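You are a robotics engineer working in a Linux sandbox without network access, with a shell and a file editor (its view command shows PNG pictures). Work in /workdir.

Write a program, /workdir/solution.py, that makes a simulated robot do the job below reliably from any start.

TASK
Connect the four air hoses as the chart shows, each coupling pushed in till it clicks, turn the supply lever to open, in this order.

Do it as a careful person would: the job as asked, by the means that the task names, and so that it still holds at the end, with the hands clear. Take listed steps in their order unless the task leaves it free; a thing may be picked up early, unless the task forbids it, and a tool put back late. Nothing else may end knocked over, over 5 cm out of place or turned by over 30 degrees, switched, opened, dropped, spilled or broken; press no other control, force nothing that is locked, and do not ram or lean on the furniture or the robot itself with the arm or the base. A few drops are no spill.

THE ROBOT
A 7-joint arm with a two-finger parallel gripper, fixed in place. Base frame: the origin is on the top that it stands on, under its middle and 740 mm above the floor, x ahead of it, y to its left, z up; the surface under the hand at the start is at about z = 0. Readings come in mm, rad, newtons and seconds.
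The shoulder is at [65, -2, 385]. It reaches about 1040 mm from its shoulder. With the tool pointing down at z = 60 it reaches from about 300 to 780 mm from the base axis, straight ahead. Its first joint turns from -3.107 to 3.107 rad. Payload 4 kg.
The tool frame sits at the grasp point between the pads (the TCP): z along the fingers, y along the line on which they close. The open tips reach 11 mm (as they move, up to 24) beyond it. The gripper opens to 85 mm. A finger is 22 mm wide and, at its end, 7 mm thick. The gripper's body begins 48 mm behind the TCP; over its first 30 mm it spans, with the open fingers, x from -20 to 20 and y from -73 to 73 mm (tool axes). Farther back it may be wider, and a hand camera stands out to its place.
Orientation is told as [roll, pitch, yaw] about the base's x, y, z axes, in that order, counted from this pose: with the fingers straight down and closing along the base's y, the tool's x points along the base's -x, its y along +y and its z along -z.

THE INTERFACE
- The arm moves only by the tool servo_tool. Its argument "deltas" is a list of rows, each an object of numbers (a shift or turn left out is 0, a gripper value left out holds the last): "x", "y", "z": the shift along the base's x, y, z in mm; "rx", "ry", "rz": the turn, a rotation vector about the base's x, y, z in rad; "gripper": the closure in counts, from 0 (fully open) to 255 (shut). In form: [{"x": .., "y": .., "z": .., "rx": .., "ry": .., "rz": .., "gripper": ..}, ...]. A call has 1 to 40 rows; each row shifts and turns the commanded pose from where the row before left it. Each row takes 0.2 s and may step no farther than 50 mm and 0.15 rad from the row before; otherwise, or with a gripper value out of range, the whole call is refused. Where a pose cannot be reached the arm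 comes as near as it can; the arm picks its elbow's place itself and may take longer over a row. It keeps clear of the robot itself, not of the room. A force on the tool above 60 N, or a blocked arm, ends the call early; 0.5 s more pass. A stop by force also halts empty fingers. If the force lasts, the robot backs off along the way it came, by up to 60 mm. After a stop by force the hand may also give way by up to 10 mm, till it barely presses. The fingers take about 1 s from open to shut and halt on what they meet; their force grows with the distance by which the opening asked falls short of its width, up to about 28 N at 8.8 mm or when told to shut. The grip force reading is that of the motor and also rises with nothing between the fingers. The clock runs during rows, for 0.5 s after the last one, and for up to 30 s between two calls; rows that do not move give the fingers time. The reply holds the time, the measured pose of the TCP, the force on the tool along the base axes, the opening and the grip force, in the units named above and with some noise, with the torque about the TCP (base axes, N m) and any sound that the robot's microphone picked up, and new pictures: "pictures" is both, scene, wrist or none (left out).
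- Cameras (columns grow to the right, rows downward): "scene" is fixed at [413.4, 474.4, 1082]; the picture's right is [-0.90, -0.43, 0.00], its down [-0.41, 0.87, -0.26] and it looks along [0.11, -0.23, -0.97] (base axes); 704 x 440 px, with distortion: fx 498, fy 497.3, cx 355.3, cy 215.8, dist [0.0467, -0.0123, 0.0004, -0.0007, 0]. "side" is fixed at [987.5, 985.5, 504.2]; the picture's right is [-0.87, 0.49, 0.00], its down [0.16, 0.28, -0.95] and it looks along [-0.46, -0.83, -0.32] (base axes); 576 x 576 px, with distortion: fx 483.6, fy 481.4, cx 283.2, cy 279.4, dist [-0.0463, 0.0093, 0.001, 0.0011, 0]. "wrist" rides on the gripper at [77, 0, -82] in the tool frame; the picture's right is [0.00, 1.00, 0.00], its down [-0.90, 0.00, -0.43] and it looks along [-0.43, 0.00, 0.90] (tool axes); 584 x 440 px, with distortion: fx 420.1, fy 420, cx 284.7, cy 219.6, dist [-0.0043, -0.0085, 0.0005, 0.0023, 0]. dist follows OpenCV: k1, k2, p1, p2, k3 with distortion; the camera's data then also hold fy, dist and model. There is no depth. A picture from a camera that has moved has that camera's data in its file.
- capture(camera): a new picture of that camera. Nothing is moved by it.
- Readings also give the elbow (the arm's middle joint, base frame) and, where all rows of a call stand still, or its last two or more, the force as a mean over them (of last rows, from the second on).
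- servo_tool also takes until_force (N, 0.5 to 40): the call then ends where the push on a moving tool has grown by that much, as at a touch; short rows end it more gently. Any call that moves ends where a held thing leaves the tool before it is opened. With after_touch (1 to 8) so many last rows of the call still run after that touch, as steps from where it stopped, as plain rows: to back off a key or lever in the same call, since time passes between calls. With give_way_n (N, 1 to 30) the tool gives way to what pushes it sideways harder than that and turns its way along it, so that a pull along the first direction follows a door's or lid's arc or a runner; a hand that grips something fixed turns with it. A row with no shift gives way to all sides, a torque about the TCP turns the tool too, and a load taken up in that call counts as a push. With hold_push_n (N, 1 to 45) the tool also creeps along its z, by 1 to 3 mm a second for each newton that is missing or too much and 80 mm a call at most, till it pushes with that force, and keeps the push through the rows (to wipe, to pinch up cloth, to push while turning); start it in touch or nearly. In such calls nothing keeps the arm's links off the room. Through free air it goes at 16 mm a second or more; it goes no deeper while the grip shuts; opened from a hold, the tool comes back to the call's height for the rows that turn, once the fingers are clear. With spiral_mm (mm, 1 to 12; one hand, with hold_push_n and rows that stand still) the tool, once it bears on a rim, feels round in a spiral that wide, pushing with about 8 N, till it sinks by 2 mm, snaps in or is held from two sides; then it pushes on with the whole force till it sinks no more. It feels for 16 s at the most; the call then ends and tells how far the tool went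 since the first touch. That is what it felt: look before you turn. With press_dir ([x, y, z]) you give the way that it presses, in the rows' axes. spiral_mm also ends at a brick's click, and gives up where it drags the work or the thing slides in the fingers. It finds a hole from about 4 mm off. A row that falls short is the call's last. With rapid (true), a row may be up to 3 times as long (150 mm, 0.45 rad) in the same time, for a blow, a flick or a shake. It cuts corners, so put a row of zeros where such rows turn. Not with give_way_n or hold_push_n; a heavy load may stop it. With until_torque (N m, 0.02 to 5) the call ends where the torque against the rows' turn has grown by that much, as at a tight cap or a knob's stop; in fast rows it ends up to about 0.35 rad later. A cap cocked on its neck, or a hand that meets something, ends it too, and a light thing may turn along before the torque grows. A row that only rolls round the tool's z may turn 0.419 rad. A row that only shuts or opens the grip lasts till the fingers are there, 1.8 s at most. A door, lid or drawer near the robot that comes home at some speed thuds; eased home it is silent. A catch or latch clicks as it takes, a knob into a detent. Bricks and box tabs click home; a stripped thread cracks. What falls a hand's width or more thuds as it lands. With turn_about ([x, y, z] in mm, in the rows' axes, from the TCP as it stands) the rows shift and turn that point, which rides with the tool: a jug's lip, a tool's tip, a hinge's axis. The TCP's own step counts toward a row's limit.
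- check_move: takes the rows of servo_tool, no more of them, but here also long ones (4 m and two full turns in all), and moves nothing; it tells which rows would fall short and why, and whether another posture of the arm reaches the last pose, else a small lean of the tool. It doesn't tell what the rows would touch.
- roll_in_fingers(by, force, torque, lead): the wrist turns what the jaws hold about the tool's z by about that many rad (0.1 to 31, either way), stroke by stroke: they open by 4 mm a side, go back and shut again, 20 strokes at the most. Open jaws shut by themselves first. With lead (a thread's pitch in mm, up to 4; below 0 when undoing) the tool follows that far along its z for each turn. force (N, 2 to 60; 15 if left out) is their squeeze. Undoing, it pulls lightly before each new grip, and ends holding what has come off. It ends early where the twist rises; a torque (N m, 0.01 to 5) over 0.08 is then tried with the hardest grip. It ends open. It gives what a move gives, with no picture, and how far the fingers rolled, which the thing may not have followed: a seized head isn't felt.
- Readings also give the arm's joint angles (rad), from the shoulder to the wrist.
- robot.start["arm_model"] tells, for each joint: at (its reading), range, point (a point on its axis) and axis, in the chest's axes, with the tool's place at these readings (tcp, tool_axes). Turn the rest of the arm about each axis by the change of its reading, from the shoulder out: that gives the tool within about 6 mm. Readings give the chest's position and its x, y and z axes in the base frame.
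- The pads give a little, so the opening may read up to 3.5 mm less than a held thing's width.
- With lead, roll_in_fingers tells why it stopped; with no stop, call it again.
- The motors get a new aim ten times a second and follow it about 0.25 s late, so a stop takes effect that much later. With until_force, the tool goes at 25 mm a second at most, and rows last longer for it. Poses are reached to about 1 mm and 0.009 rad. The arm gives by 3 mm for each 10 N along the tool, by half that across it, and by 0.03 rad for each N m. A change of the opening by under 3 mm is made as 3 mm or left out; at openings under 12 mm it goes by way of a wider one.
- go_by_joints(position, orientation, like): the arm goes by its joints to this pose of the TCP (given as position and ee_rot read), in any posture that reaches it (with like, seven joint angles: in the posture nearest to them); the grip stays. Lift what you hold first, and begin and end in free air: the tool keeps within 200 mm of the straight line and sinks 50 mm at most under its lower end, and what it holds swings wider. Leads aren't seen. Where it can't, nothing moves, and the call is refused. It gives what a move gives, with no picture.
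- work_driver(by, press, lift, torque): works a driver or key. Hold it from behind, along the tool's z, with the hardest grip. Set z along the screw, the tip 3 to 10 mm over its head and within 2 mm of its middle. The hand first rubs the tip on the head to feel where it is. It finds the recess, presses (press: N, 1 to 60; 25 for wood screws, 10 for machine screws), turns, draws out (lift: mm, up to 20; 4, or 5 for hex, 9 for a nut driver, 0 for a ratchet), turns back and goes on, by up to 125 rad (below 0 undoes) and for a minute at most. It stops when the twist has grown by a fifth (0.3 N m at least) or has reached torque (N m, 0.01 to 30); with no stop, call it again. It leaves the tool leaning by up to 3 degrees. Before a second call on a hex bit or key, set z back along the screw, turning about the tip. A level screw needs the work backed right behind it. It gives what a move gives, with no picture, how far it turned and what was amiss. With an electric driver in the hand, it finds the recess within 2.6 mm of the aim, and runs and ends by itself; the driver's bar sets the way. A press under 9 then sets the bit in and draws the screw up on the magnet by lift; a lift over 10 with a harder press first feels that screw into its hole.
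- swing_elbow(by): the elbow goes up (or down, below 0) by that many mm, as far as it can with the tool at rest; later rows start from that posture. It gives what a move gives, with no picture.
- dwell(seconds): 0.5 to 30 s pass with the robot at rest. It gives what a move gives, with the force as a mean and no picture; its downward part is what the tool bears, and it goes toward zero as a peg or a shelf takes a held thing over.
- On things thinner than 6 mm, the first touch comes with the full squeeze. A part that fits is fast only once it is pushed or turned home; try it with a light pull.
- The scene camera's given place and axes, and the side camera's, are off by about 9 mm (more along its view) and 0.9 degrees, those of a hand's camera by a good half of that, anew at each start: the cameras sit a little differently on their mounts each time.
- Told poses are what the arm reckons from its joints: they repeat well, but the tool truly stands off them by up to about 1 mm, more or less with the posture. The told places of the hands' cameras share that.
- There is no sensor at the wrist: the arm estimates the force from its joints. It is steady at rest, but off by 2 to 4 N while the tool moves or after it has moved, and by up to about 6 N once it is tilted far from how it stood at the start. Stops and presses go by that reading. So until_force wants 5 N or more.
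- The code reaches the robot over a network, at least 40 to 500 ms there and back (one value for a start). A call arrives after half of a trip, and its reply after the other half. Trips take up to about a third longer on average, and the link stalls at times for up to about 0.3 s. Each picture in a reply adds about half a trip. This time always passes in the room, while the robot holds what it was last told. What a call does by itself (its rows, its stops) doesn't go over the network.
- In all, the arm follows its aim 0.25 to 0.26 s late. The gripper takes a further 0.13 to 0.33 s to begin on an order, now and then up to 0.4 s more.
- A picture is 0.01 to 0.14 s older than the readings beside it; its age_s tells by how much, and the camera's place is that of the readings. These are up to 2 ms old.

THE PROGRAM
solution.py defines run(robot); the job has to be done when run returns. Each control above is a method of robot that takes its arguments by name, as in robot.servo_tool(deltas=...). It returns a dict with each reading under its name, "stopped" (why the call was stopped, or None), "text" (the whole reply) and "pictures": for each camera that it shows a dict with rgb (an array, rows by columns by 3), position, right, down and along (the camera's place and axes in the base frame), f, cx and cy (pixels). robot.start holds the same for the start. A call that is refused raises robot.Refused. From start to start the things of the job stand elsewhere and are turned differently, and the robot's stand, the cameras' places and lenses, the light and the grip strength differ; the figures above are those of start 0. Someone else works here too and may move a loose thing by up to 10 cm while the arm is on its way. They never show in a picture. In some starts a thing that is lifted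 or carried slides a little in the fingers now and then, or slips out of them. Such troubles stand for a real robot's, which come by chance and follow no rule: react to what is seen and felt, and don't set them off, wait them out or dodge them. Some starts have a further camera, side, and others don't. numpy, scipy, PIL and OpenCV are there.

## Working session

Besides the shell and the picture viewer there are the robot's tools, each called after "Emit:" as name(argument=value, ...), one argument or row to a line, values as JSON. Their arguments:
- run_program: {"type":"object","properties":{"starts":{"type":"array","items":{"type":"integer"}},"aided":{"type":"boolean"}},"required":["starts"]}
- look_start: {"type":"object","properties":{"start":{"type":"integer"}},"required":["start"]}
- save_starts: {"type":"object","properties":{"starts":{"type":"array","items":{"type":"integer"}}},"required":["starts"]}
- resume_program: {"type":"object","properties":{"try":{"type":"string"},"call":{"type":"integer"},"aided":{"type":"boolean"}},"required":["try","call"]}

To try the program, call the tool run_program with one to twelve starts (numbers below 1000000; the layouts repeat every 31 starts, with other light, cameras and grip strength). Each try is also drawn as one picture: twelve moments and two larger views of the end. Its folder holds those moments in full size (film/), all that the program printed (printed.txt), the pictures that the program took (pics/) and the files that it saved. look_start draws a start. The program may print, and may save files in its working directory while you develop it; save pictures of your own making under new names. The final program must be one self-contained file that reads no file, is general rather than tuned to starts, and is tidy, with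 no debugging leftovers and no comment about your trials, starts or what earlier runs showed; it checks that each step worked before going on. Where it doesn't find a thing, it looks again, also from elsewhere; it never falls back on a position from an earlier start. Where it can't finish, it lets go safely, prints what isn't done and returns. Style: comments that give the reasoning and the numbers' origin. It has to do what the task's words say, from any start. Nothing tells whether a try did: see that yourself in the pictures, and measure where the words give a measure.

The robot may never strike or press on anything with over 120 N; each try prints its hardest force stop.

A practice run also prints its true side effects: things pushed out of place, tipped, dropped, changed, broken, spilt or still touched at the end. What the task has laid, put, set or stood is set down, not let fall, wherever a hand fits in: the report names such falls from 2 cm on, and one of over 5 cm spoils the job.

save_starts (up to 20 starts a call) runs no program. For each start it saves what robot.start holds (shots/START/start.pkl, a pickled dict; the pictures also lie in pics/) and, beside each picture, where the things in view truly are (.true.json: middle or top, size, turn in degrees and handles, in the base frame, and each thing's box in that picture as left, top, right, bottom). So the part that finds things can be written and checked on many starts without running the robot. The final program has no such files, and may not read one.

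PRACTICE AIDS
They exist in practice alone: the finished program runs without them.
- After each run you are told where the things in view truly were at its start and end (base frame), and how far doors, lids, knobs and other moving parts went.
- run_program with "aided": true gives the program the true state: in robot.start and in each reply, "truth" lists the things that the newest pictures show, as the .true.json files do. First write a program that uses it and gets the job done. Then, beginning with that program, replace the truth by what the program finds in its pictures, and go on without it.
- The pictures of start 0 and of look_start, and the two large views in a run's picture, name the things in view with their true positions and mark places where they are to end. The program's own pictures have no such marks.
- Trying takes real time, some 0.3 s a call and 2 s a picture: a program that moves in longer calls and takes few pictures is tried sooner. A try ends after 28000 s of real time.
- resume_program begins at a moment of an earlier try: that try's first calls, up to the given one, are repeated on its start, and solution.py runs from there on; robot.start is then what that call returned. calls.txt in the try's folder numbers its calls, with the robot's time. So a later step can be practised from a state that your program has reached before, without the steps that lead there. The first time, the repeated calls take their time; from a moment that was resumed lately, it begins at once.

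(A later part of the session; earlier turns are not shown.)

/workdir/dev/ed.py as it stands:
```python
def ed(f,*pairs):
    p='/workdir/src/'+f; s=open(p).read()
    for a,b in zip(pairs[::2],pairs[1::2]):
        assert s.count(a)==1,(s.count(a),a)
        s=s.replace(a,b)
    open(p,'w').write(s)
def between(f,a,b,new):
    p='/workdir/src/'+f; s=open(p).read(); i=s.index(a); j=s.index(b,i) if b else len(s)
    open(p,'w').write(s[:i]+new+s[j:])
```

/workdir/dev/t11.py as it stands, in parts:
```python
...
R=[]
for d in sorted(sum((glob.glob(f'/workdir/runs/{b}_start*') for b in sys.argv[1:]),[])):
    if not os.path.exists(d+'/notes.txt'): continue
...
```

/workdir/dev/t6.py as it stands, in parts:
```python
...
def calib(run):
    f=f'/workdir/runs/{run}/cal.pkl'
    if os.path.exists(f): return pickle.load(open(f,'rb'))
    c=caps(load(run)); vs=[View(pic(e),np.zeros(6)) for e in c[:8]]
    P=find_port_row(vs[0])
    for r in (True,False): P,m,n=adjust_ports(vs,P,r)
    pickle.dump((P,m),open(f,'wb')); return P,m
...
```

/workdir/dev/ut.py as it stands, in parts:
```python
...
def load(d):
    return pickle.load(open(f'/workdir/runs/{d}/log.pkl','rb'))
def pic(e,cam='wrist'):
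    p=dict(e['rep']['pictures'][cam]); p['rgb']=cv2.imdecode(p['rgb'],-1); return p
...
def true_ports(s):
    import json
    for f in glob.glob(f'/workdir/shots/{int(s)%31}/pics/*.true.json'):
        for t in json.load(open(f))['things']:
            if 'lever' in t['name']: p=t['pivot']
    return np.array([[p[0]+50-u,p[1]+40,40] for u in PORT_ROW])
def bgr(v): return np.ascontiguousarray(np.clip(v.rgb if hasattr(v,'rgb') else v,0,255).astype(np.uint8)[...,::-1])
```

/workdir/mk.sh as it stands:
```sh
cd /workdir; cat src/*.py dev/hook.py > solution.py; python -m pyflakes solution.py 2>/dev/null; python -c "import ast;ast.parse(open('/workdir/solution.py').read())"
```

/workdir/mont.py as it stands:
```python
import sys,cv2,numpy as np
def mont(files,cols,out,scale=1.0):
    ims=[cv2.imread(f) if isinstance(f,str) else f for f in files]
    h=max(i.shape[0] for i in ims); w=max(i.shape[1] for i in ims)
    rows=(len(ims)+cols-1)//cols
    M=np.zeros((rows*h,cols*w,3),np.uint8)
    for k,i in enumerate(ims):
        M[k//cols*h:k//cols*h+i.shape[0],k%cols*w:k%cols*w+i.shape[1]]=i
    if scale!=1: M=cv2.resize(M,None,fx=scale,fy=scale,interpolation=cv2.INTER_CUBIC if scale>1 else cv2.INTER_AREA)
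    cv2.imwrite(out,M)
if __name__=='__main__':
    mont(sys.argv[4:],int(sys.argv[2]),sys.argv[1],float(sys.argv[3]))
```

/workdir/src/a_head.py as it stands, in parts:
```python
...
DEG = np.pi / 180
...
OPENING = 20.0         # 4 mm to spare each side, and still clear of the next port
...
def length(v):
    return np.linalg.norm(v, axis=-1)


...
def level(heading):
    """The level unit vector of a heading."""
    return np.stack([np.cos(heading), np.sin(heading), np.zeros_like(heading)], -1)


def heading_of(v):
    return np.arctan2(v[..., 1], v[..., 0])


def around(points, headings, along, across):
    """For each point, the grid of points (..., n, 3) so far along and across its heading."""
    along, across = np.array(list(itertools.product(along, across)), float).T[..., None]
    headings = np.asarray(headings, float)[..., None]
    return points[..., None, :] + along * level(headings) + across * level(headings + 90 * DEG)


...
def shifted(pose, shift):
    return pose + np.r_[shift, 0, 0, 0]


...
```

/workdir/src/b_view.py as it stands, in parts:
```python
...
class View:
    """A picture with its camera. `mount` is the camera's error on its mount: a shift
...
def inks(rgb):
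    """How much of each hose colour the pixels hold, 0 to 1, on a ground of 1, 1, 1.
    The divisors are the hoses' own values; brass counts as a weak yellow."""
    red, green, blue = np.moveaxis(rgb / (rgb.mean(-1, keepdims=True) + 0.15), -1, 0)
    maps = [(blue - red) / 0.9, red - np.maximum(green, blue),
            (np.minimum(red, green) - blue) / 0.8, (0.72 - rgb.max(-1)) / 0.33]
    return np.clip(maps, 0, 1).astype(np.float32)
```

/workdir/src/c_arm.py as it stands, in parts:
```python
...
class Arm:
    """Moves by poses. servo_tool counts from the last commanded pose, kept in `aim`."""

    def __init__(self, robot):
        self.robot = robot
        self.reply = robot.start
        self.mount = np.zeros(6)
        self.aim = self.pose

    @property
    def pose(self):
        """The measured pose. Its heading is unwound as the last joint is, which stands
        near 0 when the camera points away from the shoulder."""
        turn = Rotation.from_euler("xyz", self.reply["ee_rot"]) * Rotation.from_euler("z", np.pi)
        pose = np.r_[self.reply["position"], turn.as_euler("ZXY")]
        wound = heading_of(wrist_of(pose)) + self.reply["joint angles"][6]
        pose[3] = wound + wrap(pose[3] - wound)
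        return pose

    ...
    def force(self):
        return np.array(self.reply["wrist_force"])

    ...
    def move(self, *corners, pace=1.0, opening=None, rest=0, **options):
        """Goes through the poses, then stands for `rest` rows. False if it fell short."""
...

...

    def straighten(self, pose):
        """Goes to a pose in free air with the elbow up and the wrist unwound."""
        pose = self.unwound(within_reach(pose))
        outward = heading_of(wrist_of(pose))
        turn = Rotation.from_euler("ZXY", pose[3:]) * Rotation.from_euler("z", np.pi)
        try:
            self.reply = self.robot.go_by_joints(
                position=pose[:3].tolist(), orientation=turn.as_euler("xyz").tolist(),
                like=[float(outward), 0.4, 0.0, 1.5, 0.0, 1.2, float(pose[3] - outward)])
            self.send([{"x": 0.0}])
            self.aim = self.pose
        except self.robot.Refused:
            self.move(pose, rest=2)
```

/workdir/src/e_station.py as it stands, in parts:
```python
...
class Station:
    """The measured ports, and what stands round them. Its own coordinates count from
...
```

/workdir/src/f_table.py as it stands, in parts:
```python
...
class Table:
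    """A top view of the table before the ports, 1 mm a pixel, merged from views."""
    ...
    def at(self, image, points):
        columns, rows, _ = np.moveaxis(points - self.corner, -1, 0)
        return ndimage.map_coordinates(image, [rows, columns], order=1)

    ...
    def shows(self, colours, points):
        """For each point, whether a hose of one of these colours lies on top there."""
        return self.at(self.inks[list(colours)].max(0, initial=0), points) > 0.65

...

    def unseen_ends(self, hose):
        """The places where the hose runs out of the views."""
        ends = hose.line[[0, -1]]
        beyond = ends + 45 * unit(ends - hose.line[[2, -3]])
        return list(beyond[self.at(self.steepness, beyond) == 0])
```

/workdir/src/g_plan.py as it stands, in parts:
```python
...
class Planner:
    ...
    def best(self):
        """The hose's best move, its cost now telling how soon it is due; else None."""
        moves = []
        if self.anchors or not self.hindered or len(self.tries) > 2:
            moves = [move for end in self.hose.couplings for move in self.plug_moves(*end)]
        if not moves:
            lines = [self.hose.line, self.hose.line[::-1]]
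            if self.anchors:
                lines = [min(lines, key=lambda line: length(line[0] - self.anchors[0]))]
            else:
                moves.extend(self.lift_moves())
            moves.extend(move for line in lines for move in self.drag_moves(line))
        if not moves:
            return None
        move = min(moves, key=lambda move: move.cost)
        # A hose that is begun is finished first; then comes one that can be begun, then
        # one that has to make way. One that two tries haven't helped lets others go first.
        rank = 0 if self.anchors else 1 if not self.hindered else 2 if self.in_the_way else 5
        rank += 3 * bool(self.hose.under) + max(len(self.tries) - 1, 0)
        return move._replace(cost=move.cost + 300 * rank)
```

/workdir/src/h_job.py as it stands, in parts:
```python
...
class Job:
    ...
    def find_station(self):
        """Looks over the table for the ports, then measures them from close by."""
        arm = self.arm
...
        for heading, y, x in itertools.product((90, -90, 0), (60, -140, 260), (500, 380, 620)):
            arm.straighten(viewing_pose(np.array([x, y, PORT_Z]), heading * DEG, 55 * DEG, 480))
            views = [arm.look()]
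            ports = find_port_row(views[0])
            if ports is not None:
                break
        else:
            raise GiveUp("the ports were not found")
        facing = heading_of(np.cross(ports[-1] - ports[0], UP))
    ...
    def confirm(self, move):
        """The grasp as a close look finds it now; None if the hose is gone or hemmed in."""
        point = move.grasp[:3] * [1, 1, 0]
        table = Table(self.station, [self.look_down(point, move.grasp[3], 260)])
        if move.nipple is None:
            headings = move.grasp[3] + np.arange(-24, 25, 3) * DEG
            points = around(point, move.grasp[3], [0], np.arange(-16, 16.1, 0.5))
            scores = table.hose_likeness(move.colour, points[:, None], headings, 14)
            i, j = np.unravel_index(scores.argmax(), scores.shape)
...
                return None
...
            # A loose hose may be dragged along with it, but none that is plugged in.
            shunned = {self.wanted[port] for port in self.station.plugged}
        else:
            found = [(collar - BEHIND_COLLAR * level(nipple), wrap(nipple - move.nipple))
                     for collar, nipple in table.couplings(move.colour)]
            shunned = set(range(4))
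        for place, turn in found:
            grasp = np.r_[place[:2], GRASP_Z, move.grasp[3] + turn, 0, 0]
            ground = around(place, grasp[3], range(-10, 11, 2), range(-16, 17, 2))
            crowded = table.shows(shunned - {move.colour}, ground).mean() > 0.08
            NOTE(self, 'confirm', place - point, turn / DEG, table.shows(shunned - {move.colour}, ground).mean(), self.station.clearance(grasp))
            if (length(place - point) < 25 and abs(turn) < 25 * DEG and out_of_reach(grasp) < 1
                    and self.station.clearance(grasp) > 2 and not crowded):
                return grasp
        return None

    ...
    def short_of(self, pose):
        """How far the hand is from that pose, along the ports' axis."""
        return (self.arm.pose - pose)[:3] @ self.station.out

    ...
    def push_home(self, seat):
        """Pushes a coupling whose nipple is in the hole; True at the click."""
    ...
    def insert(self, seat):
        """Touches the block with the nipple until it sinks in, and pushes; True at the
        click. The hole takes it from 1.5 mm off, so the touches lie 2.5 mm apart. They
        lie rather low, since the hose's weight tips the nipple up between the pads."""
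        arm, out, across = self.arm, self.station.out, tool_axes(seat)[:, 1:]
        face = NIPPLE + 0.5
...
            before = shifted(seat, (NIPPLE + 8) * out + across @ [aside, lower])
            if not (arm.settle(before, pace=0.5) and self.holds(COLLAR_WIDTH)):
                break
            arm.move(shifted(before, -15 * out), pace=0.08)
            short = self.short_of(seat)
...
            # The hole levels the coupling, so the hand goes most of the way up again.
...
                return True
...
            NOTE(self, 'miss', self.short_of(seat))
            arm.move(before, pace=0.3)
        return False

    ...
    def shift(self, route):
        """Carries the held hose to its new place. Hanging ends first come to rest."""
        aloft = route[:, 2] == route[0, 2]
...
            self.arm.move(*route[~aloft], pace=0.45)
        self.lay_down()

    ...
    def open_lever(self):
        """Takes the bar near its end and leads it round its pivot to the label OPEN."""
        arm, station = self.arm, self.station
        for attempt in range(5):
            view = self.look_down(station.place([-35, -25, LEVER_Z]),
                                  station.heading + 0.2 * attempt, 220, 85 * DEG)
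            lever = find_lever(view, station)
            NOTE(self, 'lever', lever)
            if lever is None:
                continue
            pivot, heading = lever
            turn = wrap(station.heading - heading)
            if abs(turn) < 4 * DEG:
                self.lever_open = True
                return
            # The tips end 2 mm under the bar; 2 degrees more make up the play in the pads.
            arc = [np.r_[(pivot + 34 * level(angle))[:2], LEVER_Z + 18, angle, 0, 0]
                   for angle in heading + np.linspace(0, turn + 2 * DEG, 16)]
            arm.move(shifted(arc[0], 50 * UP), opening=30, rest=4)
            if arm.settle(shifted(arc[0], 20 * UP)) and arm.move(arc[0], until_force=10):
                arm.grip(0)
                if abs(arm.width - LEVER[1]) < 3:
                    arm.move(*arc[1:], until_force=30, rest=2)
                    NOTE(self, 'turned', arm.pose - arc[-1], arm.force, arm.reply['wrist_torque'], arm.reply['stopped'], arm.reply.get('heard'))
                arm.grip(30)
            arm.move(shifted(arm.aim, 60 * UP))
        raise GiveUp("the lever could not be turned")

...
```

View /workdir/v/b.png

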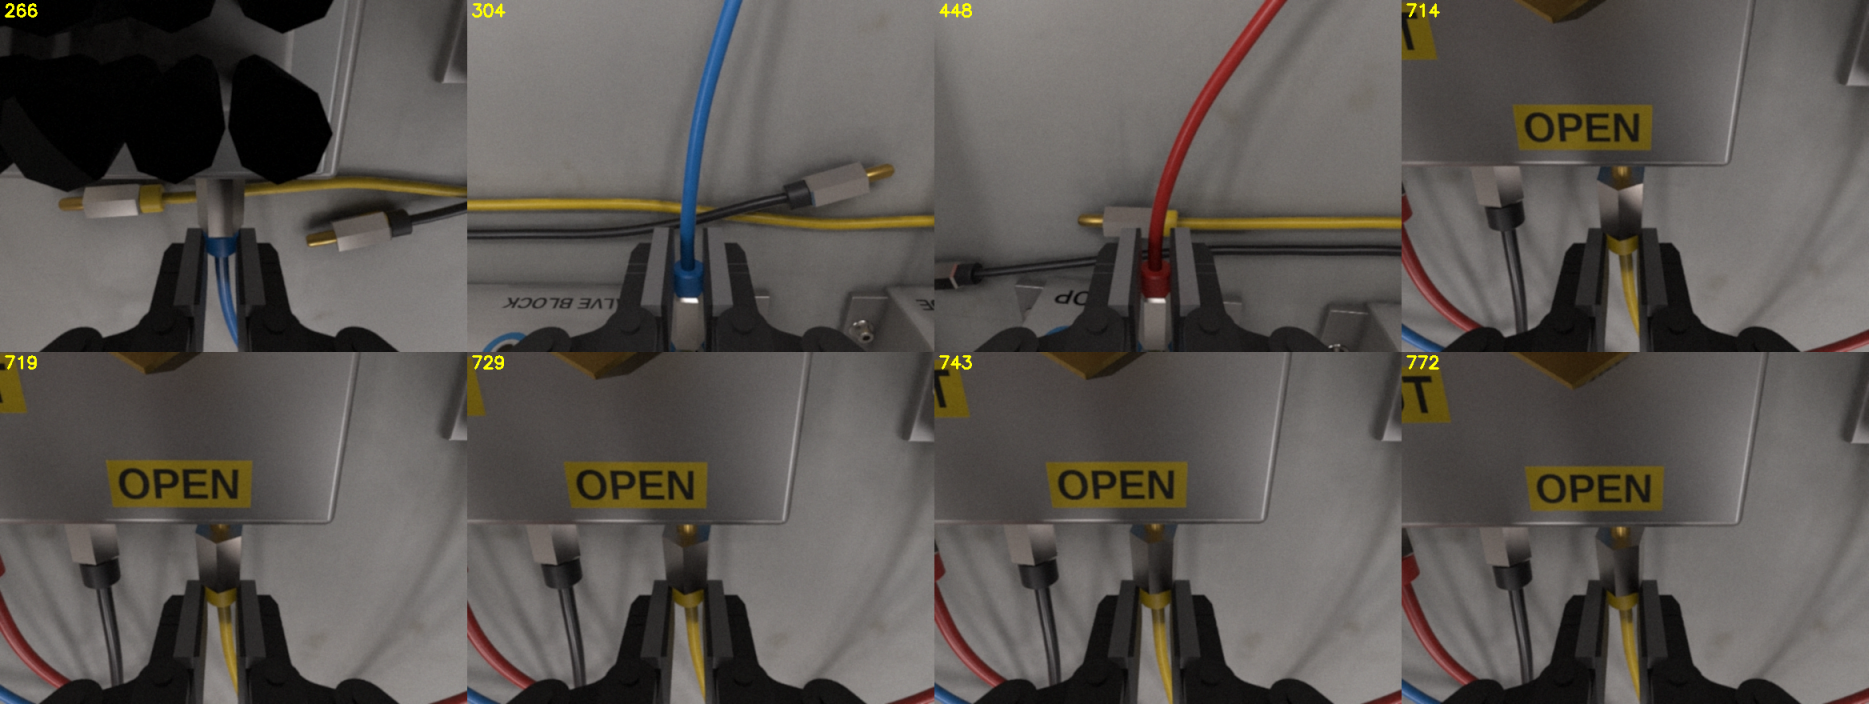

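```bash
cd /workdir/dev && cat > /tmp/e2.py <<'EOF'
import sys; sys.path.insert(0,'/workdir/dev')
from ed import *
ed('f_table.py','''    def unseen_ends(self, hose):''','''    def footing(self, point, heading):
        """Where to centre the open fingers (22 by 7 at their tips) over a hose, so that
        neither lands on a hose beside it."""
        offsets = np.arange(-6, 7)
        middles = around(point, heading, [0], offsets)
        across = np.outer((-1, 1), OPENING / 2 + np.arange(-1, 10)).ravel()
        covered = self.shows(range(4), around(middles, heading, range(-11, 12, 2), across))
        return middles[np.argmin(covered.mean(-1) + 0.003 * np.abs(offsets))]

    def unseen_ends(self, hose):''')
ed('h_job.py','''            found = [(points[i], headings[j] - move.grasp[3])] if scores.max() > 0.4 else []
''','''            if scores.max() < 0.4:
                return None
            found = [(table.footing(points[i], headings[j]), headings[j] - move.grasp[3])]
''','''        arm = self.arm
        for heading, y, x in''','''        arm = self.arm
        arm.unfold()
        for heading, y, x in''','''        for aside, lower in ((0, 1), (0, 3.5), (0, -1.5), (2.2, 2.2), (-2.2, 2.2), (0, 6),
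                             (2.2, -0.2), (-2.2, -0.2), (2.2, 4.7), (-2.2, 4.7), (0, 8.5)):
''','''        for aside, lower in ((0, 0.5), (0, 3), (0, -2), (0, 5.5), (2.2, 1.7), (-2.2, 1.7),
                             (2.2, -0.8), (-2.2, -0.8)):
''','''            face = max(face, self.short_of(seat))
            # The hole levels the coupling, so the hand goes most of the way up again.
            if (self.short_of(seat) < face - 2
                    and self.push_home(shifted(seat, across @ [aside, lower / 3]))):
                return True
''','''            short = self.short_of(seat)
            sunk = short < face - 2
            # The hole levels the coupling, so the hand goes most of the way up again.
            if sunk and self.push_home(shifted(seat, across @ [aside, lower / 3])):
                return True
            face = short if sunk else max(face, short)
''','''        aloft = route[:, 2] == route[0, 2]
        if self.arm.move(*route[aloft], pace=0.7, rest=3) and not aloft.all():
''','''        aloft = route[:, 2] == route[0, 2]
        # It may catch on a hose that is plugged in: then the hand stops rather than tugs.
        care = {"until_force": 12} if self.station.plugged else {}
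        if self.arm.move(*route[aloft], pace=0.7, rest=3, **care) and not aloft.all():
''')
ed('c_arm.py','''    def straighten(self, pose):''','''    def unfold(self):
        """The arm may start with its shoulder flipped, and swings wide as it rights that.
        So it first turns away from the wall on its right, out over the open table."""
        bearing, radius = heading_of(self.aim), length(self.aim[:2])
        self.move(*(np.r_[radius * level(angle)[:2], self.aim[2], self.aim[3] + angle - bearing,
                          0, 0] for angle in np.linspace(bearing, 60 * DEG, 5)), pace=0.5)
        self.straighten(np.r_[self.aim[:3], 90 * DEG, 0, 0])

    def straighten(self, pose):''')
ed('g_plan.py','2 if self.in_the_way else 4','2 if self.in_the_way else 5')
EOF
python /tmp/e2.py && sh /workdir/mk.sh; cat ut.py; cat t12.py; python sh.py 024_start29 4 0.8 71 115 208 511; cp ../v/a.png ../v/b.png; python sh.py 024_start53 4 0.8 312 319 369 379; python - <<'EOF'
import cv2,numpy as np
cv2.imwrite('/workdir/v/a.png',np.vstack([cv2.imread('/workdir/v/b.png'),cv2.imread('/workdir/v/a.png')]))
EOF
python calls.py 024_start53 296 312 | cut -c1-170
```

```text
import sys,pickle,glob,os
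sys.path.insert(0,'/workdir')
import numpy as np, cv2
from mont import mont
np.set_printoptions(precision=2,suppress=True,linewidth=200)
for _f in sorted(glob.glob('/workdir/src/*.py')): exec(compile(open(_f).read(),_f,'exec'))
def load(d):
    return pickle.load(open(f'/workdir/runs/{d}/log.pkl','rb'))
def pic(e,cam='wrist'):
    p=dict(e['rep']['pictures'][cam]); p['rgb']=cv2.imdecode(p['rgb'],-1); return p
def caps(log): return [e for e in log if 'wrist' in e['rep']['pictures']]
def truth(e,name): return [t for t in e['rep'].get('truth',[]) if name in t['name']]
def true_ports(s):
    import json
    for f in glob.glob(f'/workdir/shots/{int(s)%31}/pics/*.true.json'):
        for t in json.load(open(f))['things']:
            if 'lever' in t['name']: p=t['pivot']
    return np.array([[p[0]+50-u,p[1]+40,40] for u in PORT_ROW])
def bgr(v): return np.ascontiguousarray(np.clip(v.rgb if hasattr(v,'rgb') else v,0,255).astype(np.uint8)[...,::-1])
from t6 import *
# offline planning on logged surveys: t12.py cols run:n,n   (first survey only: nothing plugged)
ims=[]; W=np.array([3,0,0,1,3,2,1,2])
for a in sys.argv[2:]:
    r,ns=a.split(':'); r=r.replace('_','_start'); P,m=calib(r); S=Station(P); log=load(r)
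    for n in map(int,ns.split(',')):
        es=[]
        for e in log[:n][::-1]:
            if 'next_move' not in e['stack'] and 'survey' not in e['stack']: break
            if e['name']=='capture' and 'check_plugs' not in e['stack']: es.append(e)
        T=Table(S,[View(pic(e),m) for e in es]); hs=[T.hose(k) for k in range(4)]; t=time.time()
        ps=[Planner(S,dict(enumerate(hs)),k,W,[],[]) for k in range(4)]; ms=[p.best() for p in ps]
        print(r,n,round(time.time()-t,1),[('BRYK'[k],''.join('BRYK'[u] for u in hs[k].under),int(p.hindered),int(p.in_the_way),mv.port,int(mv.cost)) for k,(p,mv) in enumerate(zip(ps,ms))])
        im=draw(T,hs); mv=min(ms,key=lambda m:m.cost); px=lambda p:tuple(np.round((p[:2]-T.corner[:2])).astype(int).tolist())
        cv2.circle(im,px(mv.grasp),18,(0,128,255),2)
        for p in mv.route: cv2.circle(im,px(p),3,(0,128,255),-1)
        if mv.route[0][2]>200: [cv2.line(im,px(p),px(p[:3]+k*130*level(p[3])-135*unit((p-mv.route[7])[:3]*[1,1,0])),(0,128,255),1) for k in(-1,1)]
        ims.append(im[:,100:1050])
c=int(sys.argv[1]); mont(ims,c,'/workdir/v/a.png',min(1,1.9/c))
296 take/carry_out/connect_hoses 525.2 3 [-10.4 -50.2  -5. ] [584.9, 302.5, 156.0] [-0.004, 0.0, 1.087] F [0.4, 0.0, -0.4] w 21.1 0.1    
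297 tuck_elbow/settle/take/carry_out/connect 526.6 0 [0 0 0] [585.0, 302.7, 156.0] [-0.004, 0.0, 1.087] F [1.5, 0.1, -0.8] w 21.1 0.1   ['row 1'] 
298 settle/take/carry_out/connect_hoses 528.2 4 [   0.    0. -114.] [584.7, 302.3, 41.2] [-0.004, 0.0, 1.087] F [0.5, -0.3, -0.6] w 21.1 0.0    
299 settle/take/carry_out/connect_hoses 529.3 1 [-0.   1.9 -0.2] [585.0, 304.2, 41.4] [-0.004, 0.0, 1.087] F [0.7, -0.3, -0.9] w 21.1 0.1    
300 take/carry_out/connect_hoses 531.0 2 [  0.    0.  -16.5] [584.4, 304.2, 24.5] [-0.002, 0.0, 1.087] F [0.5, 0.4, 0.4] w 21.1 0.0    
301 grip/take/carry_out/connect_hoses 532.6 1 [0 0 0] [584.4, 304.1, 24.5] [-0.004, 0.0, 1.087] F [0.5, 0.3, 0.5] w 11.2 36.1    
302 plug/carry_out/connect_hoses 535.6 10 [-125.8  -50.2   49.5] [459.4, 254.5, 75.2] [0.0, 0.0, 1.689] F [1.5, 0.0, -0.4] w 11.2 35.8    
303 plug/carry_out/connect_hoses 538.4 10 [-139.1  -55.7    0. ] [320.0, 198.5, 74.4] [-0.001, 0.0, 2.684] F [0.8, -0.6, -1.1] w 11.6 35.9    
304 plug/carry_out/connect_hoses 541.3 10 [-50.9 -57.4   0. ] [269.5, 140.4, 74.4] [0.002, 0.0, -2.609] F [-0.2, -0.3, 0.0] w 11.6 36.0    
305 plug/carry_out/connect_hoses 544.3 10 [-29.5 -93.9   0. ] [239.9, 46.9, 74.6] [-0.236, -0.002, -1.749] F [0.0, -0.8, -0.6] w 11.6 35.9    
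306 plug/carry_out/connect_hoses 545.5 2 [ -9.3 -16.5   0. ] [230.6, 29.5, 75.0] [-0.275, 0.0, -1.572] F [0.0, 0.4, 0.3] w 11.6 35.5    
307 settle/insert/plug/carry_out 546.7 2 [  4.8 -13.5 -17.1] [235.2, 16.8, 57.3] [-0.276, -0.002, -1.574] F [-0.5, -0.8, 0.5] w 11.6 35.8    
308 settle/insert/plug/carry_out 547.8 1 [-0.3  0.2 -0.4] [235.2, 17.0, 57.4] [-0.276, -0.002, -1.574] F [-0.5, -0.8, 0.5] w 11.6 36.5    
309 insert/plug/carry_out/connect_hoses 549.4 4 [ -0. -15.   0.] [234.5, 7.5, 58.0] [-0.287, 0.01, -1.571] F [-0.4, 10.8, 1.6] w 11.6 35.6    
310 push/push_home/insert/plug 550.8 3 [ 0.6 -4.  -0.4] [234.2, 7.1, 58.5] [-0.281, 0.012, -1.567] F [0.9, 19.7, 2.0] w 11.6 35.9    
311 push/push_home/insert/plug 551.8 1 [-0.4  7.1  1.1] [235.2, 5.7, 58.0] [-0.278, -0.002, -1.567] F [0.7, -0.5, -0.3] w 11.6 35.8    
312 NOTE/insert/plug/carry_out/connect_hoses capture taken
```

View /workdir/v/a.png

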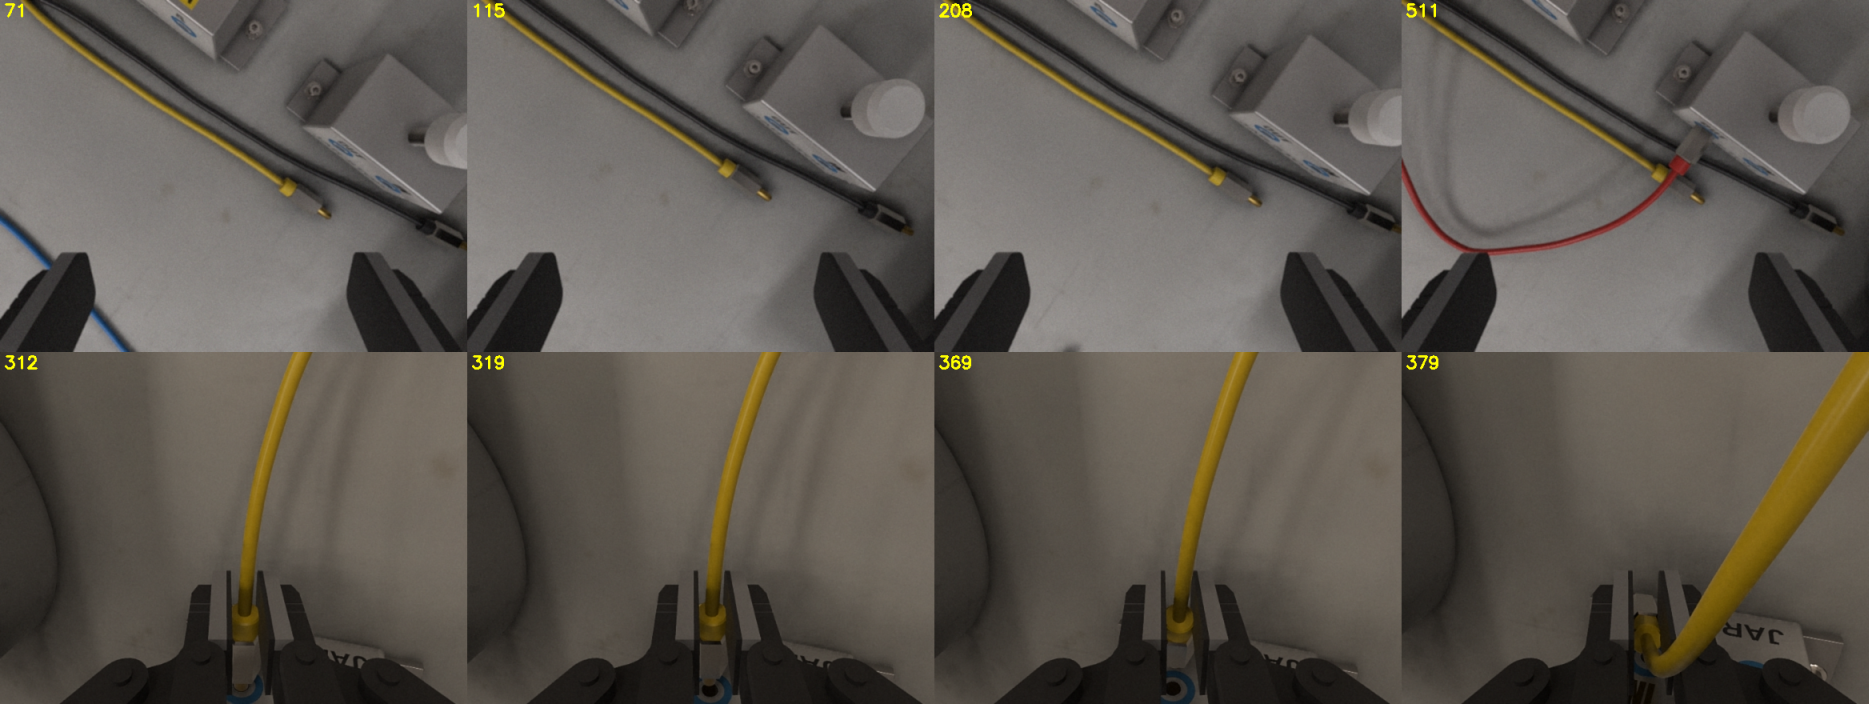

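```bash
cd /workdir/dev && cat > t15.py <<'EOF'
from ut import *
rows=[]
for b in sys.argv[1:]:
  for d in sorted(glob.glob(f'/workdir/runs/{b}_start*')):
    log=[e for e in load(os.path.basename(d)) if 'position' in e['rep']]
    idx=[i for i,e in enumerate(log) if e['name']=='servo_tool' and 'insert' in e['stack'] and 'push' not in e['stack'] and len(e['args']['deltas'])==4 and abs(sum(x.get('y',0) for x in e['args']['deltas'])+15)<0.1]
    for k,i in enumerate(idx):
        j=idx[k+1] if k+1<len(idx) else len(log)
        ok=any(e['rep'].get('heard')=='snap' for e in log[i:j])
        aim=np.array(log[i-2]['rep']['position'])+[sum(x.get(c,0) for x in log[i-1]['args']['deltas']) for c in 'xyz']
        p=np.array(log[i]['rep']['position']); F=np.array(log[i]['rep']['wrist_force']); F0=np.array(log[i-1]['rep']['wrist_force'])
        rows.append((21+p[1]-aim[1],F[1],ok,p[0],*(np.array(log[i]['rep']['wrist_torque'])-log[i-1]['rep']['wrist_torque'])))
a=np.array(rows); im=np.full((600,900,3),255,np.uint8)
px=lambda s,f:(int((s-4)*70),int(600-f*40))
for s in range(5,17): cv2.line(im,px(s,0),px(s,15),(220,220,220)); cv2.putText(im,str(s),px(s,.2),0,.5,0)
for f in range(0,15,2): cv2.line(im,px(4,f),px(17,f),(220,220,220)); cv2.putText(im,str(f),px(4,f),0,.5,0)
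for s,f,ok,x,*_ in a: cv2.circle(im,px(s,f),3,(0,160,0) if ok else (0,0,255),-1)
cv2.imwrite('/workdir/v/a.png',im); print(len(a),a[:,2].sum())
EOF
python t15.py 023 024
cat > t16.py <<'EOF'
from t6 import *
r='024_start29'; P,m=calib(r); S=Station(P); log=load(r); ims=[]
for n in (71,115,208,511,475,491):
    T=Table(S,[View(pic(log[n-1]),m)])
    e=[e for e in log[n:n+8] if 'until_force' in e['args']][0]['rep']; p=np.array(e['position'])*[1,1,0]; h=e['ee_rot'][2]
    f=T.footing(p,h); print(n,p,f-p)
    pts=around(p,h,np.arange(-40,40,.25),np.arange(-40,40,.25)).reshape(320,320,3)
    im=bgr(np.dstack([T.at(T.rgb[...,c],pts) for c in range(3)])*150)
    i2=bgr(np.dstack([T.at(T.inks[3],pts)*255]*2+[T.shows(range(4),pts)*255]))
    o=(f-p)@level(h+np.pi/2)
    for s in(-1,1):
        for off,c in((0,(0,0,255)),(o,(0,255,0))): cv2.rectangle(im,(int(160+4*(off+s*10)),160-44),(int(160+4*(off+s*17)),160+44),c)
    ims.append(np.vstack([im,i2]))
mont(ims,6,'/workdir/v/b.png',1)
EOF
python t16.py
```

```text
250 184.0
71 [338.6  89.1   0. ] [ 0.34 -4.99  0.  ]
115 [314.6  86.    0. ] [ 0.28 -3.99  0.  ]
208 [329.9  87.5   0. ] [ 0.37 -4.99  0.  ]
511 [316.3  83.2   0. ] [ 0.19 -1.99  0.  ]
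475 [577.6  98.7   0. ] [ 0.07 -2.    0.  ]
491 [561.8 101.    0. ] [-0.57 -5.97  0.  ]
```

View /workdir/v/a.png

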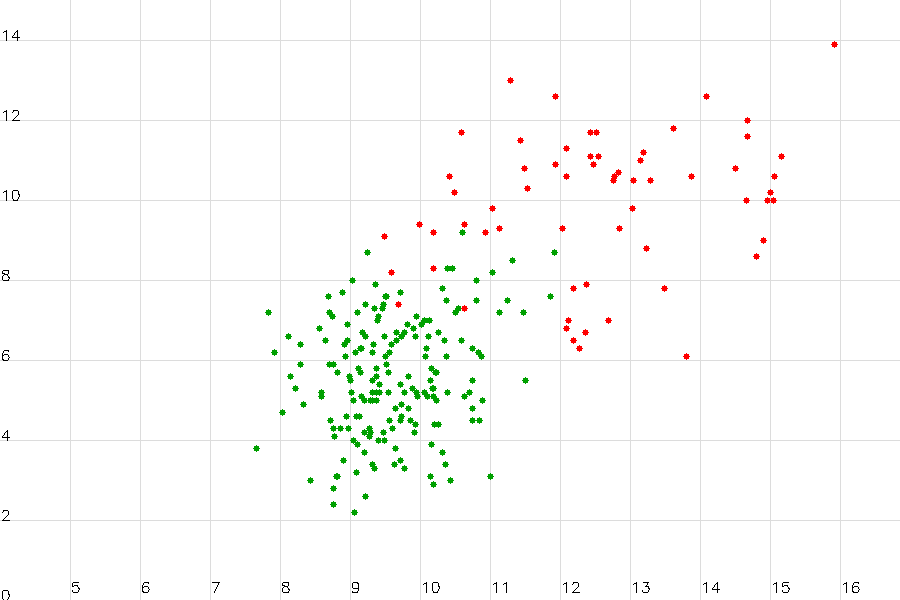

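View /workdir/v/b.png

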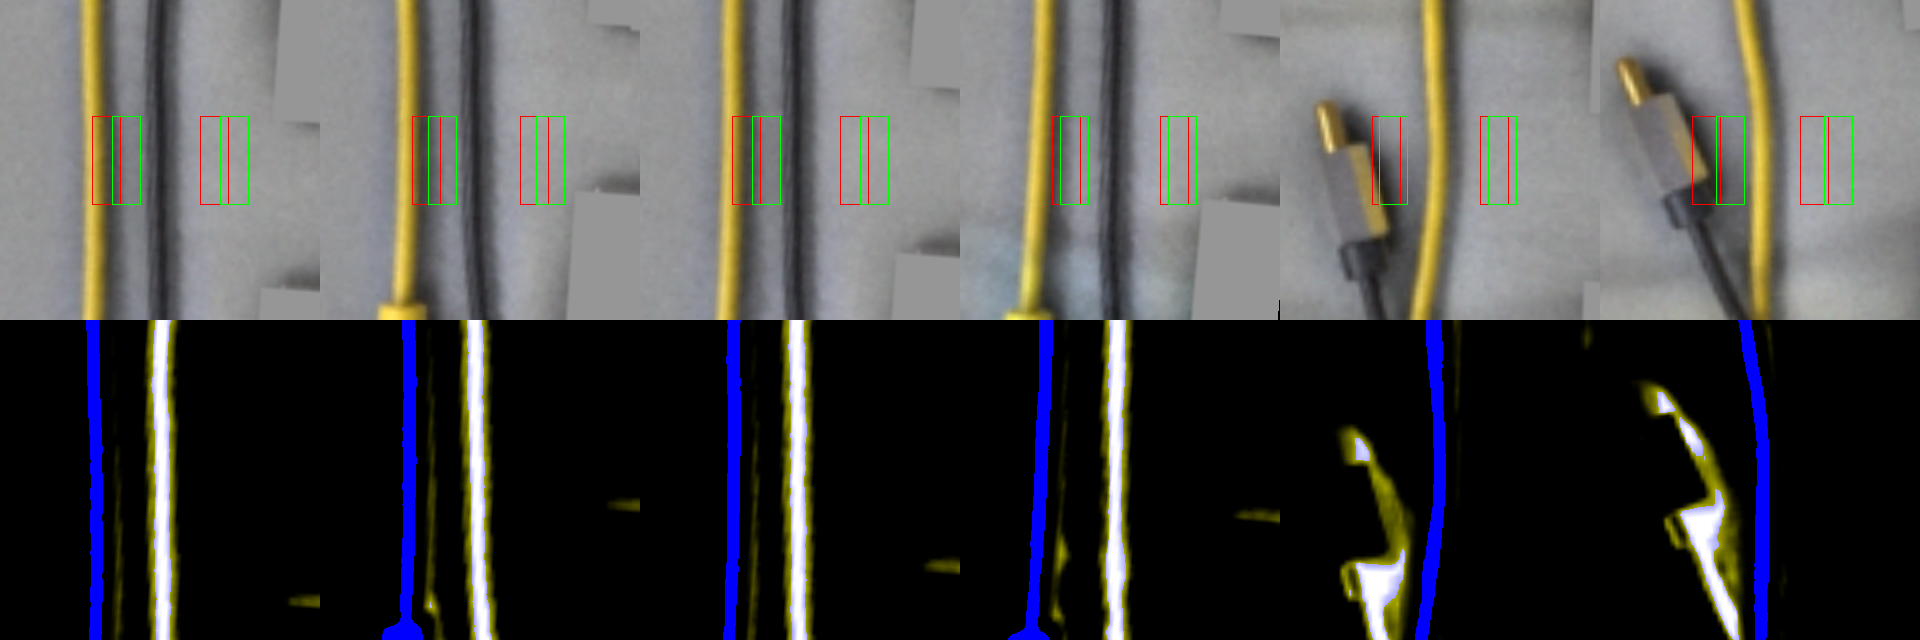

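```bash
cd /workdir/dev && cat > /tmp/e3.py <<'EOF'
import sys; sys.path.insert(0,'/workdir/dev')
from ed import *
ed('h_job.py','''            sunk = short < face - 2
''','''            # In the hole this push stays under 9 N; a harder one only makes the pads give.
            sunk = short + max(arm.force @ out - 9, 0) < face - 2
''')
EOF
python /tmp/e3.py; sh ../mk.sh; python - <<'EOF'
from ut import *
print([(s,true_ports(s)[3,:2].round().tolist()) for s in range(31)])
EOF
```

```text
[(0, [469.0, 110.0]), (1, [569.0, 110.0]), (2, [469.0, -40.0]), (3, [619.0, 10.0]), (4, [519.0, 60.0]), (5, [519.0, 110.0]), (6, [519.0, -40.0]), (7, [469.0, 10.0]), (8, [519.0, 160.0]), (9, [469.0, 60.0]), (10, [619.0, 110.0]), (11, [569.0, 10.0]), (12, [519.0, 10.0]), (13, [419.0, 110.0]), (14, [569.0, 60.0]), (15, [519.0, 60.0]), (16, [419.0, 60.0]), (17, [569.0, -40.0]), (18, [519.0, 10.0]), (19, [619.0, 60.0]), (20, [569.0, 60.0]), (21, [519.0, 10.0]), (22, [469.0, -40.0]), (23, [569.0, 60.0]), (24, [519.0, 110.0]), (25, [519.0, 110.0]), (26, [569.0, 110.0]), (27, [519.0, 160.0]), (28, [519.0, 60.0]), (29, [469.0, 60.0]), (30, [569.0, 110.0])]
```

Emit:
save_starts(
  starts=[55,56,61,86,87,92,117,118,123,148,149,154,179,180,185,210,211,216,241,242],
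)

```text
shots/55: start.pkl, pics/000_scene.true.json, pics/000_wrist.true.json, pics/000_side.true.json
shots/56: start.pkl, pics/000_scene.true.json, pics/000_wrist.true.json, pics/000_side.true.json
shots/61: start.pkl, pics/000_scene.true.json, pics/000_wrist.true.json, pics/000_side.true.json
shots/86: start.pkl, pics/000_scene.true.json, pics/000_wrist.true.json, pics/000_side.true.json
shots/87: start.pkl, pics/000_scene.true.json, pics/000_wrist.true.json, pics/000_side.true.json
shots/92: start.pkl, pics/000_scene.true.json, pics/000_wrist.true.json, pics/000_side.true.json
shots/117: start.pkl, pics/000_scene.true.json, pics/000_wrist.true.json, pics/000_side.true.json
shots/118: start.pkl, pics/000_scene.true.json, pics/000_wrist.true.json, pics/000_side.true.json
shots/123: start.pkl, pics/000_scene.true.json, pics/000_wrist.true.json, pics/000_side.true.json
shots/148: start.pkl, pics/000_scene.true.json, pics/000_wrist.true.json, pics/000_side.true.json
shots/149: start.pkl, pics/000_scene.true.json, pics/000_wrist.true.json, pics/000_side.true.json
shots/154: start.pkl, pics/000_scene.true.json, pics/000_wrist.true.json, pics/000_side.true.json
shots/179: start.pkl, pics/000_scene.true.json, pics/000_wrist.true.json, pics/000_side.true.json
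shots/180: start.pkl, pics/000_scene.true.json, pics/000_wrist.true.json, pics/000_side.true.json
shots/185: start.pkl, pics/000_scene.true.json, pics/000_wrist.true.json, pics/000_side.true.json
shots/210: start.pkl, pics/000_scene.true.json, pics/000_wrist.true.json, pics/000_side.true.json
shots/211: start.pkl, pics/000_scene.true.json, pics/000_wrist.true.json, pics/000_side.true.json
shots/216: start.pkl, pics/000_scene.true.json, pics/000_wrist.true.json, pics/000_side.true.json
shots/241: start.pkl, pics/000_scene.true.json, pics/000_wrist.true.json, pics/000_side.true.json
shots/242: start.pkl, pics/000_scene.true.json, pics/000_wrist.true.json, pics/000_side.true.json
```

```bash
cd /workdir/dev && python - <<'EOF'
import pickle
for s in [55, 56, 61, 86, 87, 92, 117, 118, 123, 148, 149, 154, 179, 180, 185, 210, 211, 216, 241, 242]:
    d=pickle.load(open(f'/workdir/shots/{s}/start.pkl','rb'))
    print(s,*[v for k,v in d.items() if k in('position','joint angles','elbow')])
EOF
```

```text
55 [270.3, 372.0, 442.6] [1.018, 0.279, -0.047, 1.412, 0.012, 1.452, 2.077] [125.0, 95.0, 788.9]
56 [478.0, 259.1, 409.3] [0.372, 0.464, -0.298, 1.265, 0.133, 1.431, 2.478] [235.9, 63.2, 762.1]
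61 [495.4, 15.1, 363.5] [-0.588, 0.508, -0.962, 1.562, 0.426, 1.295, 2.71] [221.8, -118.2, 755.0]
86 [492.6, -74.2, 339.6] [0.302, 0.414, 0.681, 1.639, -0.274, 1.187, -2.698] [226.9, 45.0, 768.0]
87 [492.4, -74.1, 340.7] [0.414, 0.45, 0.862, 1.642, -0.361, 1.215, -2.615] [235.0, 67.8, 762.0]
92 [485.8, 244.1, 389.9] [0.255, 0.489, -0.438, 1.318, 0.206, 1.379, 2.454] [250.1, 43.3, 757.9]
117 [450.9, -90.3, 467.5] [0.016, 0.208, 0.318, 1.433, -0.065, 1.511, -2.843] [149.1, -3.9, 796.0]
118 [491.8, 231.7, 428.8] [0.401, 0.44, -0.147, 1.225, 0.063, 1.48, 2.601] [226.2, 64.9, 766.1]
123 [261.9, 377.7, 455.3] [1.192, 0.274, 0.161, 1.377, -0.044, 1.492, 2.107] [107.9, 104.9, 790.0]
148 [438.8, 10.0, 419.0] [-2.215, -0.757, -1.321, 1.6, -0.74, 1.717, -2.292] [228.1, 241.1, 686.0]
149 [491.9, -73.7, 340.2] [0.302, 0.412, 0.681, 1.639, -0.276, 1.189, -2.7] [226.0, 45.2, 768.9]
154 [454.0, 73.6, 403.2] [-0.579, 0.436, -1.126, 1.576, 0.398, 1.384, 2.557] [199.1, -101.9, 768.9]
179 [446.8, 308.1, 407.5] [0.585, 0.459, -0.141, 1.262, 0.065, 1.426, 2.421] [218.1, 97.9, 762.2]
180 [492.2, -74.2, 340.6] [0.302, 0.412, 0.682, 1.639, -0.276, 1.189, -2.7] [226.1, 44.9, 768.8]
185 [456.0, 59.2, 392.5] [-0.614, 0.443, -1.119, 1.602, 0.407, 1.354, 2.585] [198.1, -109.0, 767.0]
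210 [302.9, 345.4, 403.7] [0.918, 0.284, -0.047, 1.529, 0.014, 1.33, 2.175] [136.3, 90.0, 788.9]
211 [456.7, -54.1, 442.7] [0.257, 0.22, 0.51, 1.511, -0.108, 1.436, -2.883] [153.0, 18.1, 795.1]
216 [375.6, 14.6, 441.3] [-1.977, -0.62, -1.206, 1.705, -0.574, 1.667, -2.356] [149.9, 232.0, 723.9]
241 [510.3, 185.9, 413.6] [-0.017, 0.524, -0.71, 1.26, 0.333, 1.475, 2.485] [266.0, -10.1, 751.1]
242 [492.3, -73.9, 340.6] [0.302, 0.412, 0.681, 1.639, -0.276, 1.189, -2.7] [226.2, 45.1, 768.9]
```

Emit:
save_starts(
  starts=[39,58,70,89,101,120,132,151,163,182,194,213,225,244,256,275,287,306,318,337],
)

```text
shots/39: start.pkl, pics/000_scene.true.json, pics/000_wrist.true.json, pics/000_side.true.json
shots/58: start.pkl, pics/000_scene.true.json, pics/000_wrist.true.json, pics/000_side.true.json
shots/70: start.pkl, pics/000_scene.true.json, pics/000_wrist.true.json, pics/000_side.true.json
shots/89: start.pkl, pics/000_scene.true.json, pics/000_wrist.true.json, pics/000_side.true.json
shots/101: start.pkl, pics/000_scene.true.json, pics/000_wrist.true.json, pics/000_side.true.json
shots/120: start.pkl, pics/000_scene.true.json, pics/000_wrist.true.json, pics/000_side.true.json
shots/132: start.pkl, pics/000_scene.true.json, pics/000_wrist.true.json, pics/000_side.true.json
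shots/151: start.pkl, pics/000_scene.true.json, pics/000_wrist.true.json, pics/000_side.true.json
shots/163: start.pkl, pics/000_scene.true.json, pics/000_wrist.true.json, pics/000_side.true.json
shots/182: start.pkl, pics/000_scene.true.json, pics/000_wrist.true.json, pics/000_side.true.json
shots/194: start.pkl, pics/000_scene.true.json, pics/000_wrist.true.json, pics/000_side.true.json
shots/213: start.pkl, pics/000_scene.true.json, pics/000_wrist.true.json, pics/000_side.true.json
shots/225: start.pkl, pics/000_scene.true.json, pics/000_wrist.true.json, pics/000_side.true.json
shots/244: start.pkl, pics/000_scene.true.json, pics/000_wrist.true.json, pics/000_side.true.json
shots/256: start.pkl, pics/000_scene.true.json, pics/000_wrist.true.json, pics/000_side.true.json
shots/275: start.pkl, pics/000_scene.true.json, pics/000_wrist.true.json, pics/000_side.true.json
shots/287: start.pkl, pics/000_scene.true.json, pics/000_wrist.true.json, pics/000_side.true.json
shots/306: start.pkl, pics/000_scene.true.json, pics/000_wrist.true.json, pics/000_side.true.json
shots/318: start.pkl, pics/000_scene.true.json, pics/000_wrist.true.json, pics/000_side.true.json
shots/337: start.pkl, pics/000_scene.true.json, pics/000_wrist.true.json, pics/000_side.true.json
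```

```bash
cd /workdir/dev && python - <<'EOF'
import pickle
for s in [39, 58, 70, 89, 101, 120, 132, 151, 163, 182, 194, 213, 225, 244, 256, 275, 287, 306, 318, 337]:
    d=pickle.load(open(f'/workdir/shots/{s}/start.pkl','rb'))
    print(s,*[v for k,v in d.items() if k in('position','joint angles','elbow')])
EOF
```

```text
39 [425.9, 173.6, 402.7] [-0.028, 0.304, -0.63, 1.573, 0.183, 1.325, 2.517] [182.2, -10.0, 786.8]
58 [423.2, 24.6, 467.9] [-2.143, -0.684, -1.272, 1.506, -0.672, 1.808, -2.375] [198.2, 233.1, 707.2]
70 [451.9, 301.4, 373.3] [0.56, 0.475, -0.152, 1.347, 0.072, 1.323, 2.429] [225.1, 97.0, 759.0]
89 [438.9, 320.5, 363.2] [0.644, 0.482, -0.089, 1.367, 0.044, 1.295, 2.405] [219.1, 113.0, 757.9]
101 [335.3, 297.0, 362.9] [0.723, 0.278, -0.126, 1.679, 0.037, 1.187, 2.285] [150.0, 72.1, 790.0]
120 [496.3, -36.3, 340.7] [0.52, 0.457, 0.895, 1.646, -0.375, 1.222, -2.686] [228.9, 87.9, 760.2]
132 [370.9, -62.6, 467.7] [-2.182, -0.524, -1.253, 1.627, -0.497, 1.679, -2.227] [176.0, 182.1, 746.0]
151 [479.2, 134.9, 451.5] [-0.279, 0.452, -0.958, 1.321, 0.365, 1.548, 2.505] [230.1, -57.1, 766.2]
163 [308.5, 337.7, 381.5] [0.878, 0.291, -0.073, 1.593, 0.021, 1.257, 2.187] [141.0, 89.0, 788.0]
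182 [326.5, 324.3, 460.7] [0.967, 0.251, 0.117, 1.389, -0.028, 1.501, 2.286] [124.0, 83.8, 792.1]
194 [505.2, 201.2, 427.9] [0.049, 0.508, -0.66, 1.218, 0.304, 1.511, 2.48] [261.1, 2.9, 754.0]
213 [496.5, -36.7, 340.7] [0.4, 0.412, 0.698, 1.642, -0.281, 1.189, -2.779] [221.9, 60.9, 769.0]
225 [359.4, 287.1, 468.8] [0.77, 0.239, 0.01, 1.379, -0.002, 1.52, 2.382] [135.9, 66.0, 794.0]
244 [348.0, 300.5, 374.8] [0.752, 0.29, -0.066, 1.618, 0.021, 1.234, 2.318] [151.1, 78.1, 788.1]
256 [489.4, -73.2, 383.6] [0.48, 0.424, 0.967, 1.562, -0.356, 1.342, -2.615] [221.2, 74.8, 766.0]
275 [311.4, 290.3, 444.1] [0.852, 0.175, -0.002, 1.543, 0.0, 1.424, 2.288] [112.0, 51.1, 798.9]
287 [459.2, 22.0, 395.2] [-0.384, 0.288, -0.576, 1.607, 0.161, 1.295, 2.923] [165.1, -49.0, 789.1]
306 [500.8, 180.1, 377.1] [-0.052, 0.522, -0.724, 1.391, 0.344, 1.358, 2.463] [265.9, -17.9, 751.9]
318 [451.8, 135.3, 468.3] [-0.239, 0.34, -0.831, 1.36, 0.25, 1.548, 2.573] [189.7, -39.1, 783.1]
337 [448.6, 307.0, 388.0] [0.538, 0.473, -0.211, 1.309, 0.098, 1.368, 2.395] [226.0, 93.0, 760.1]
```

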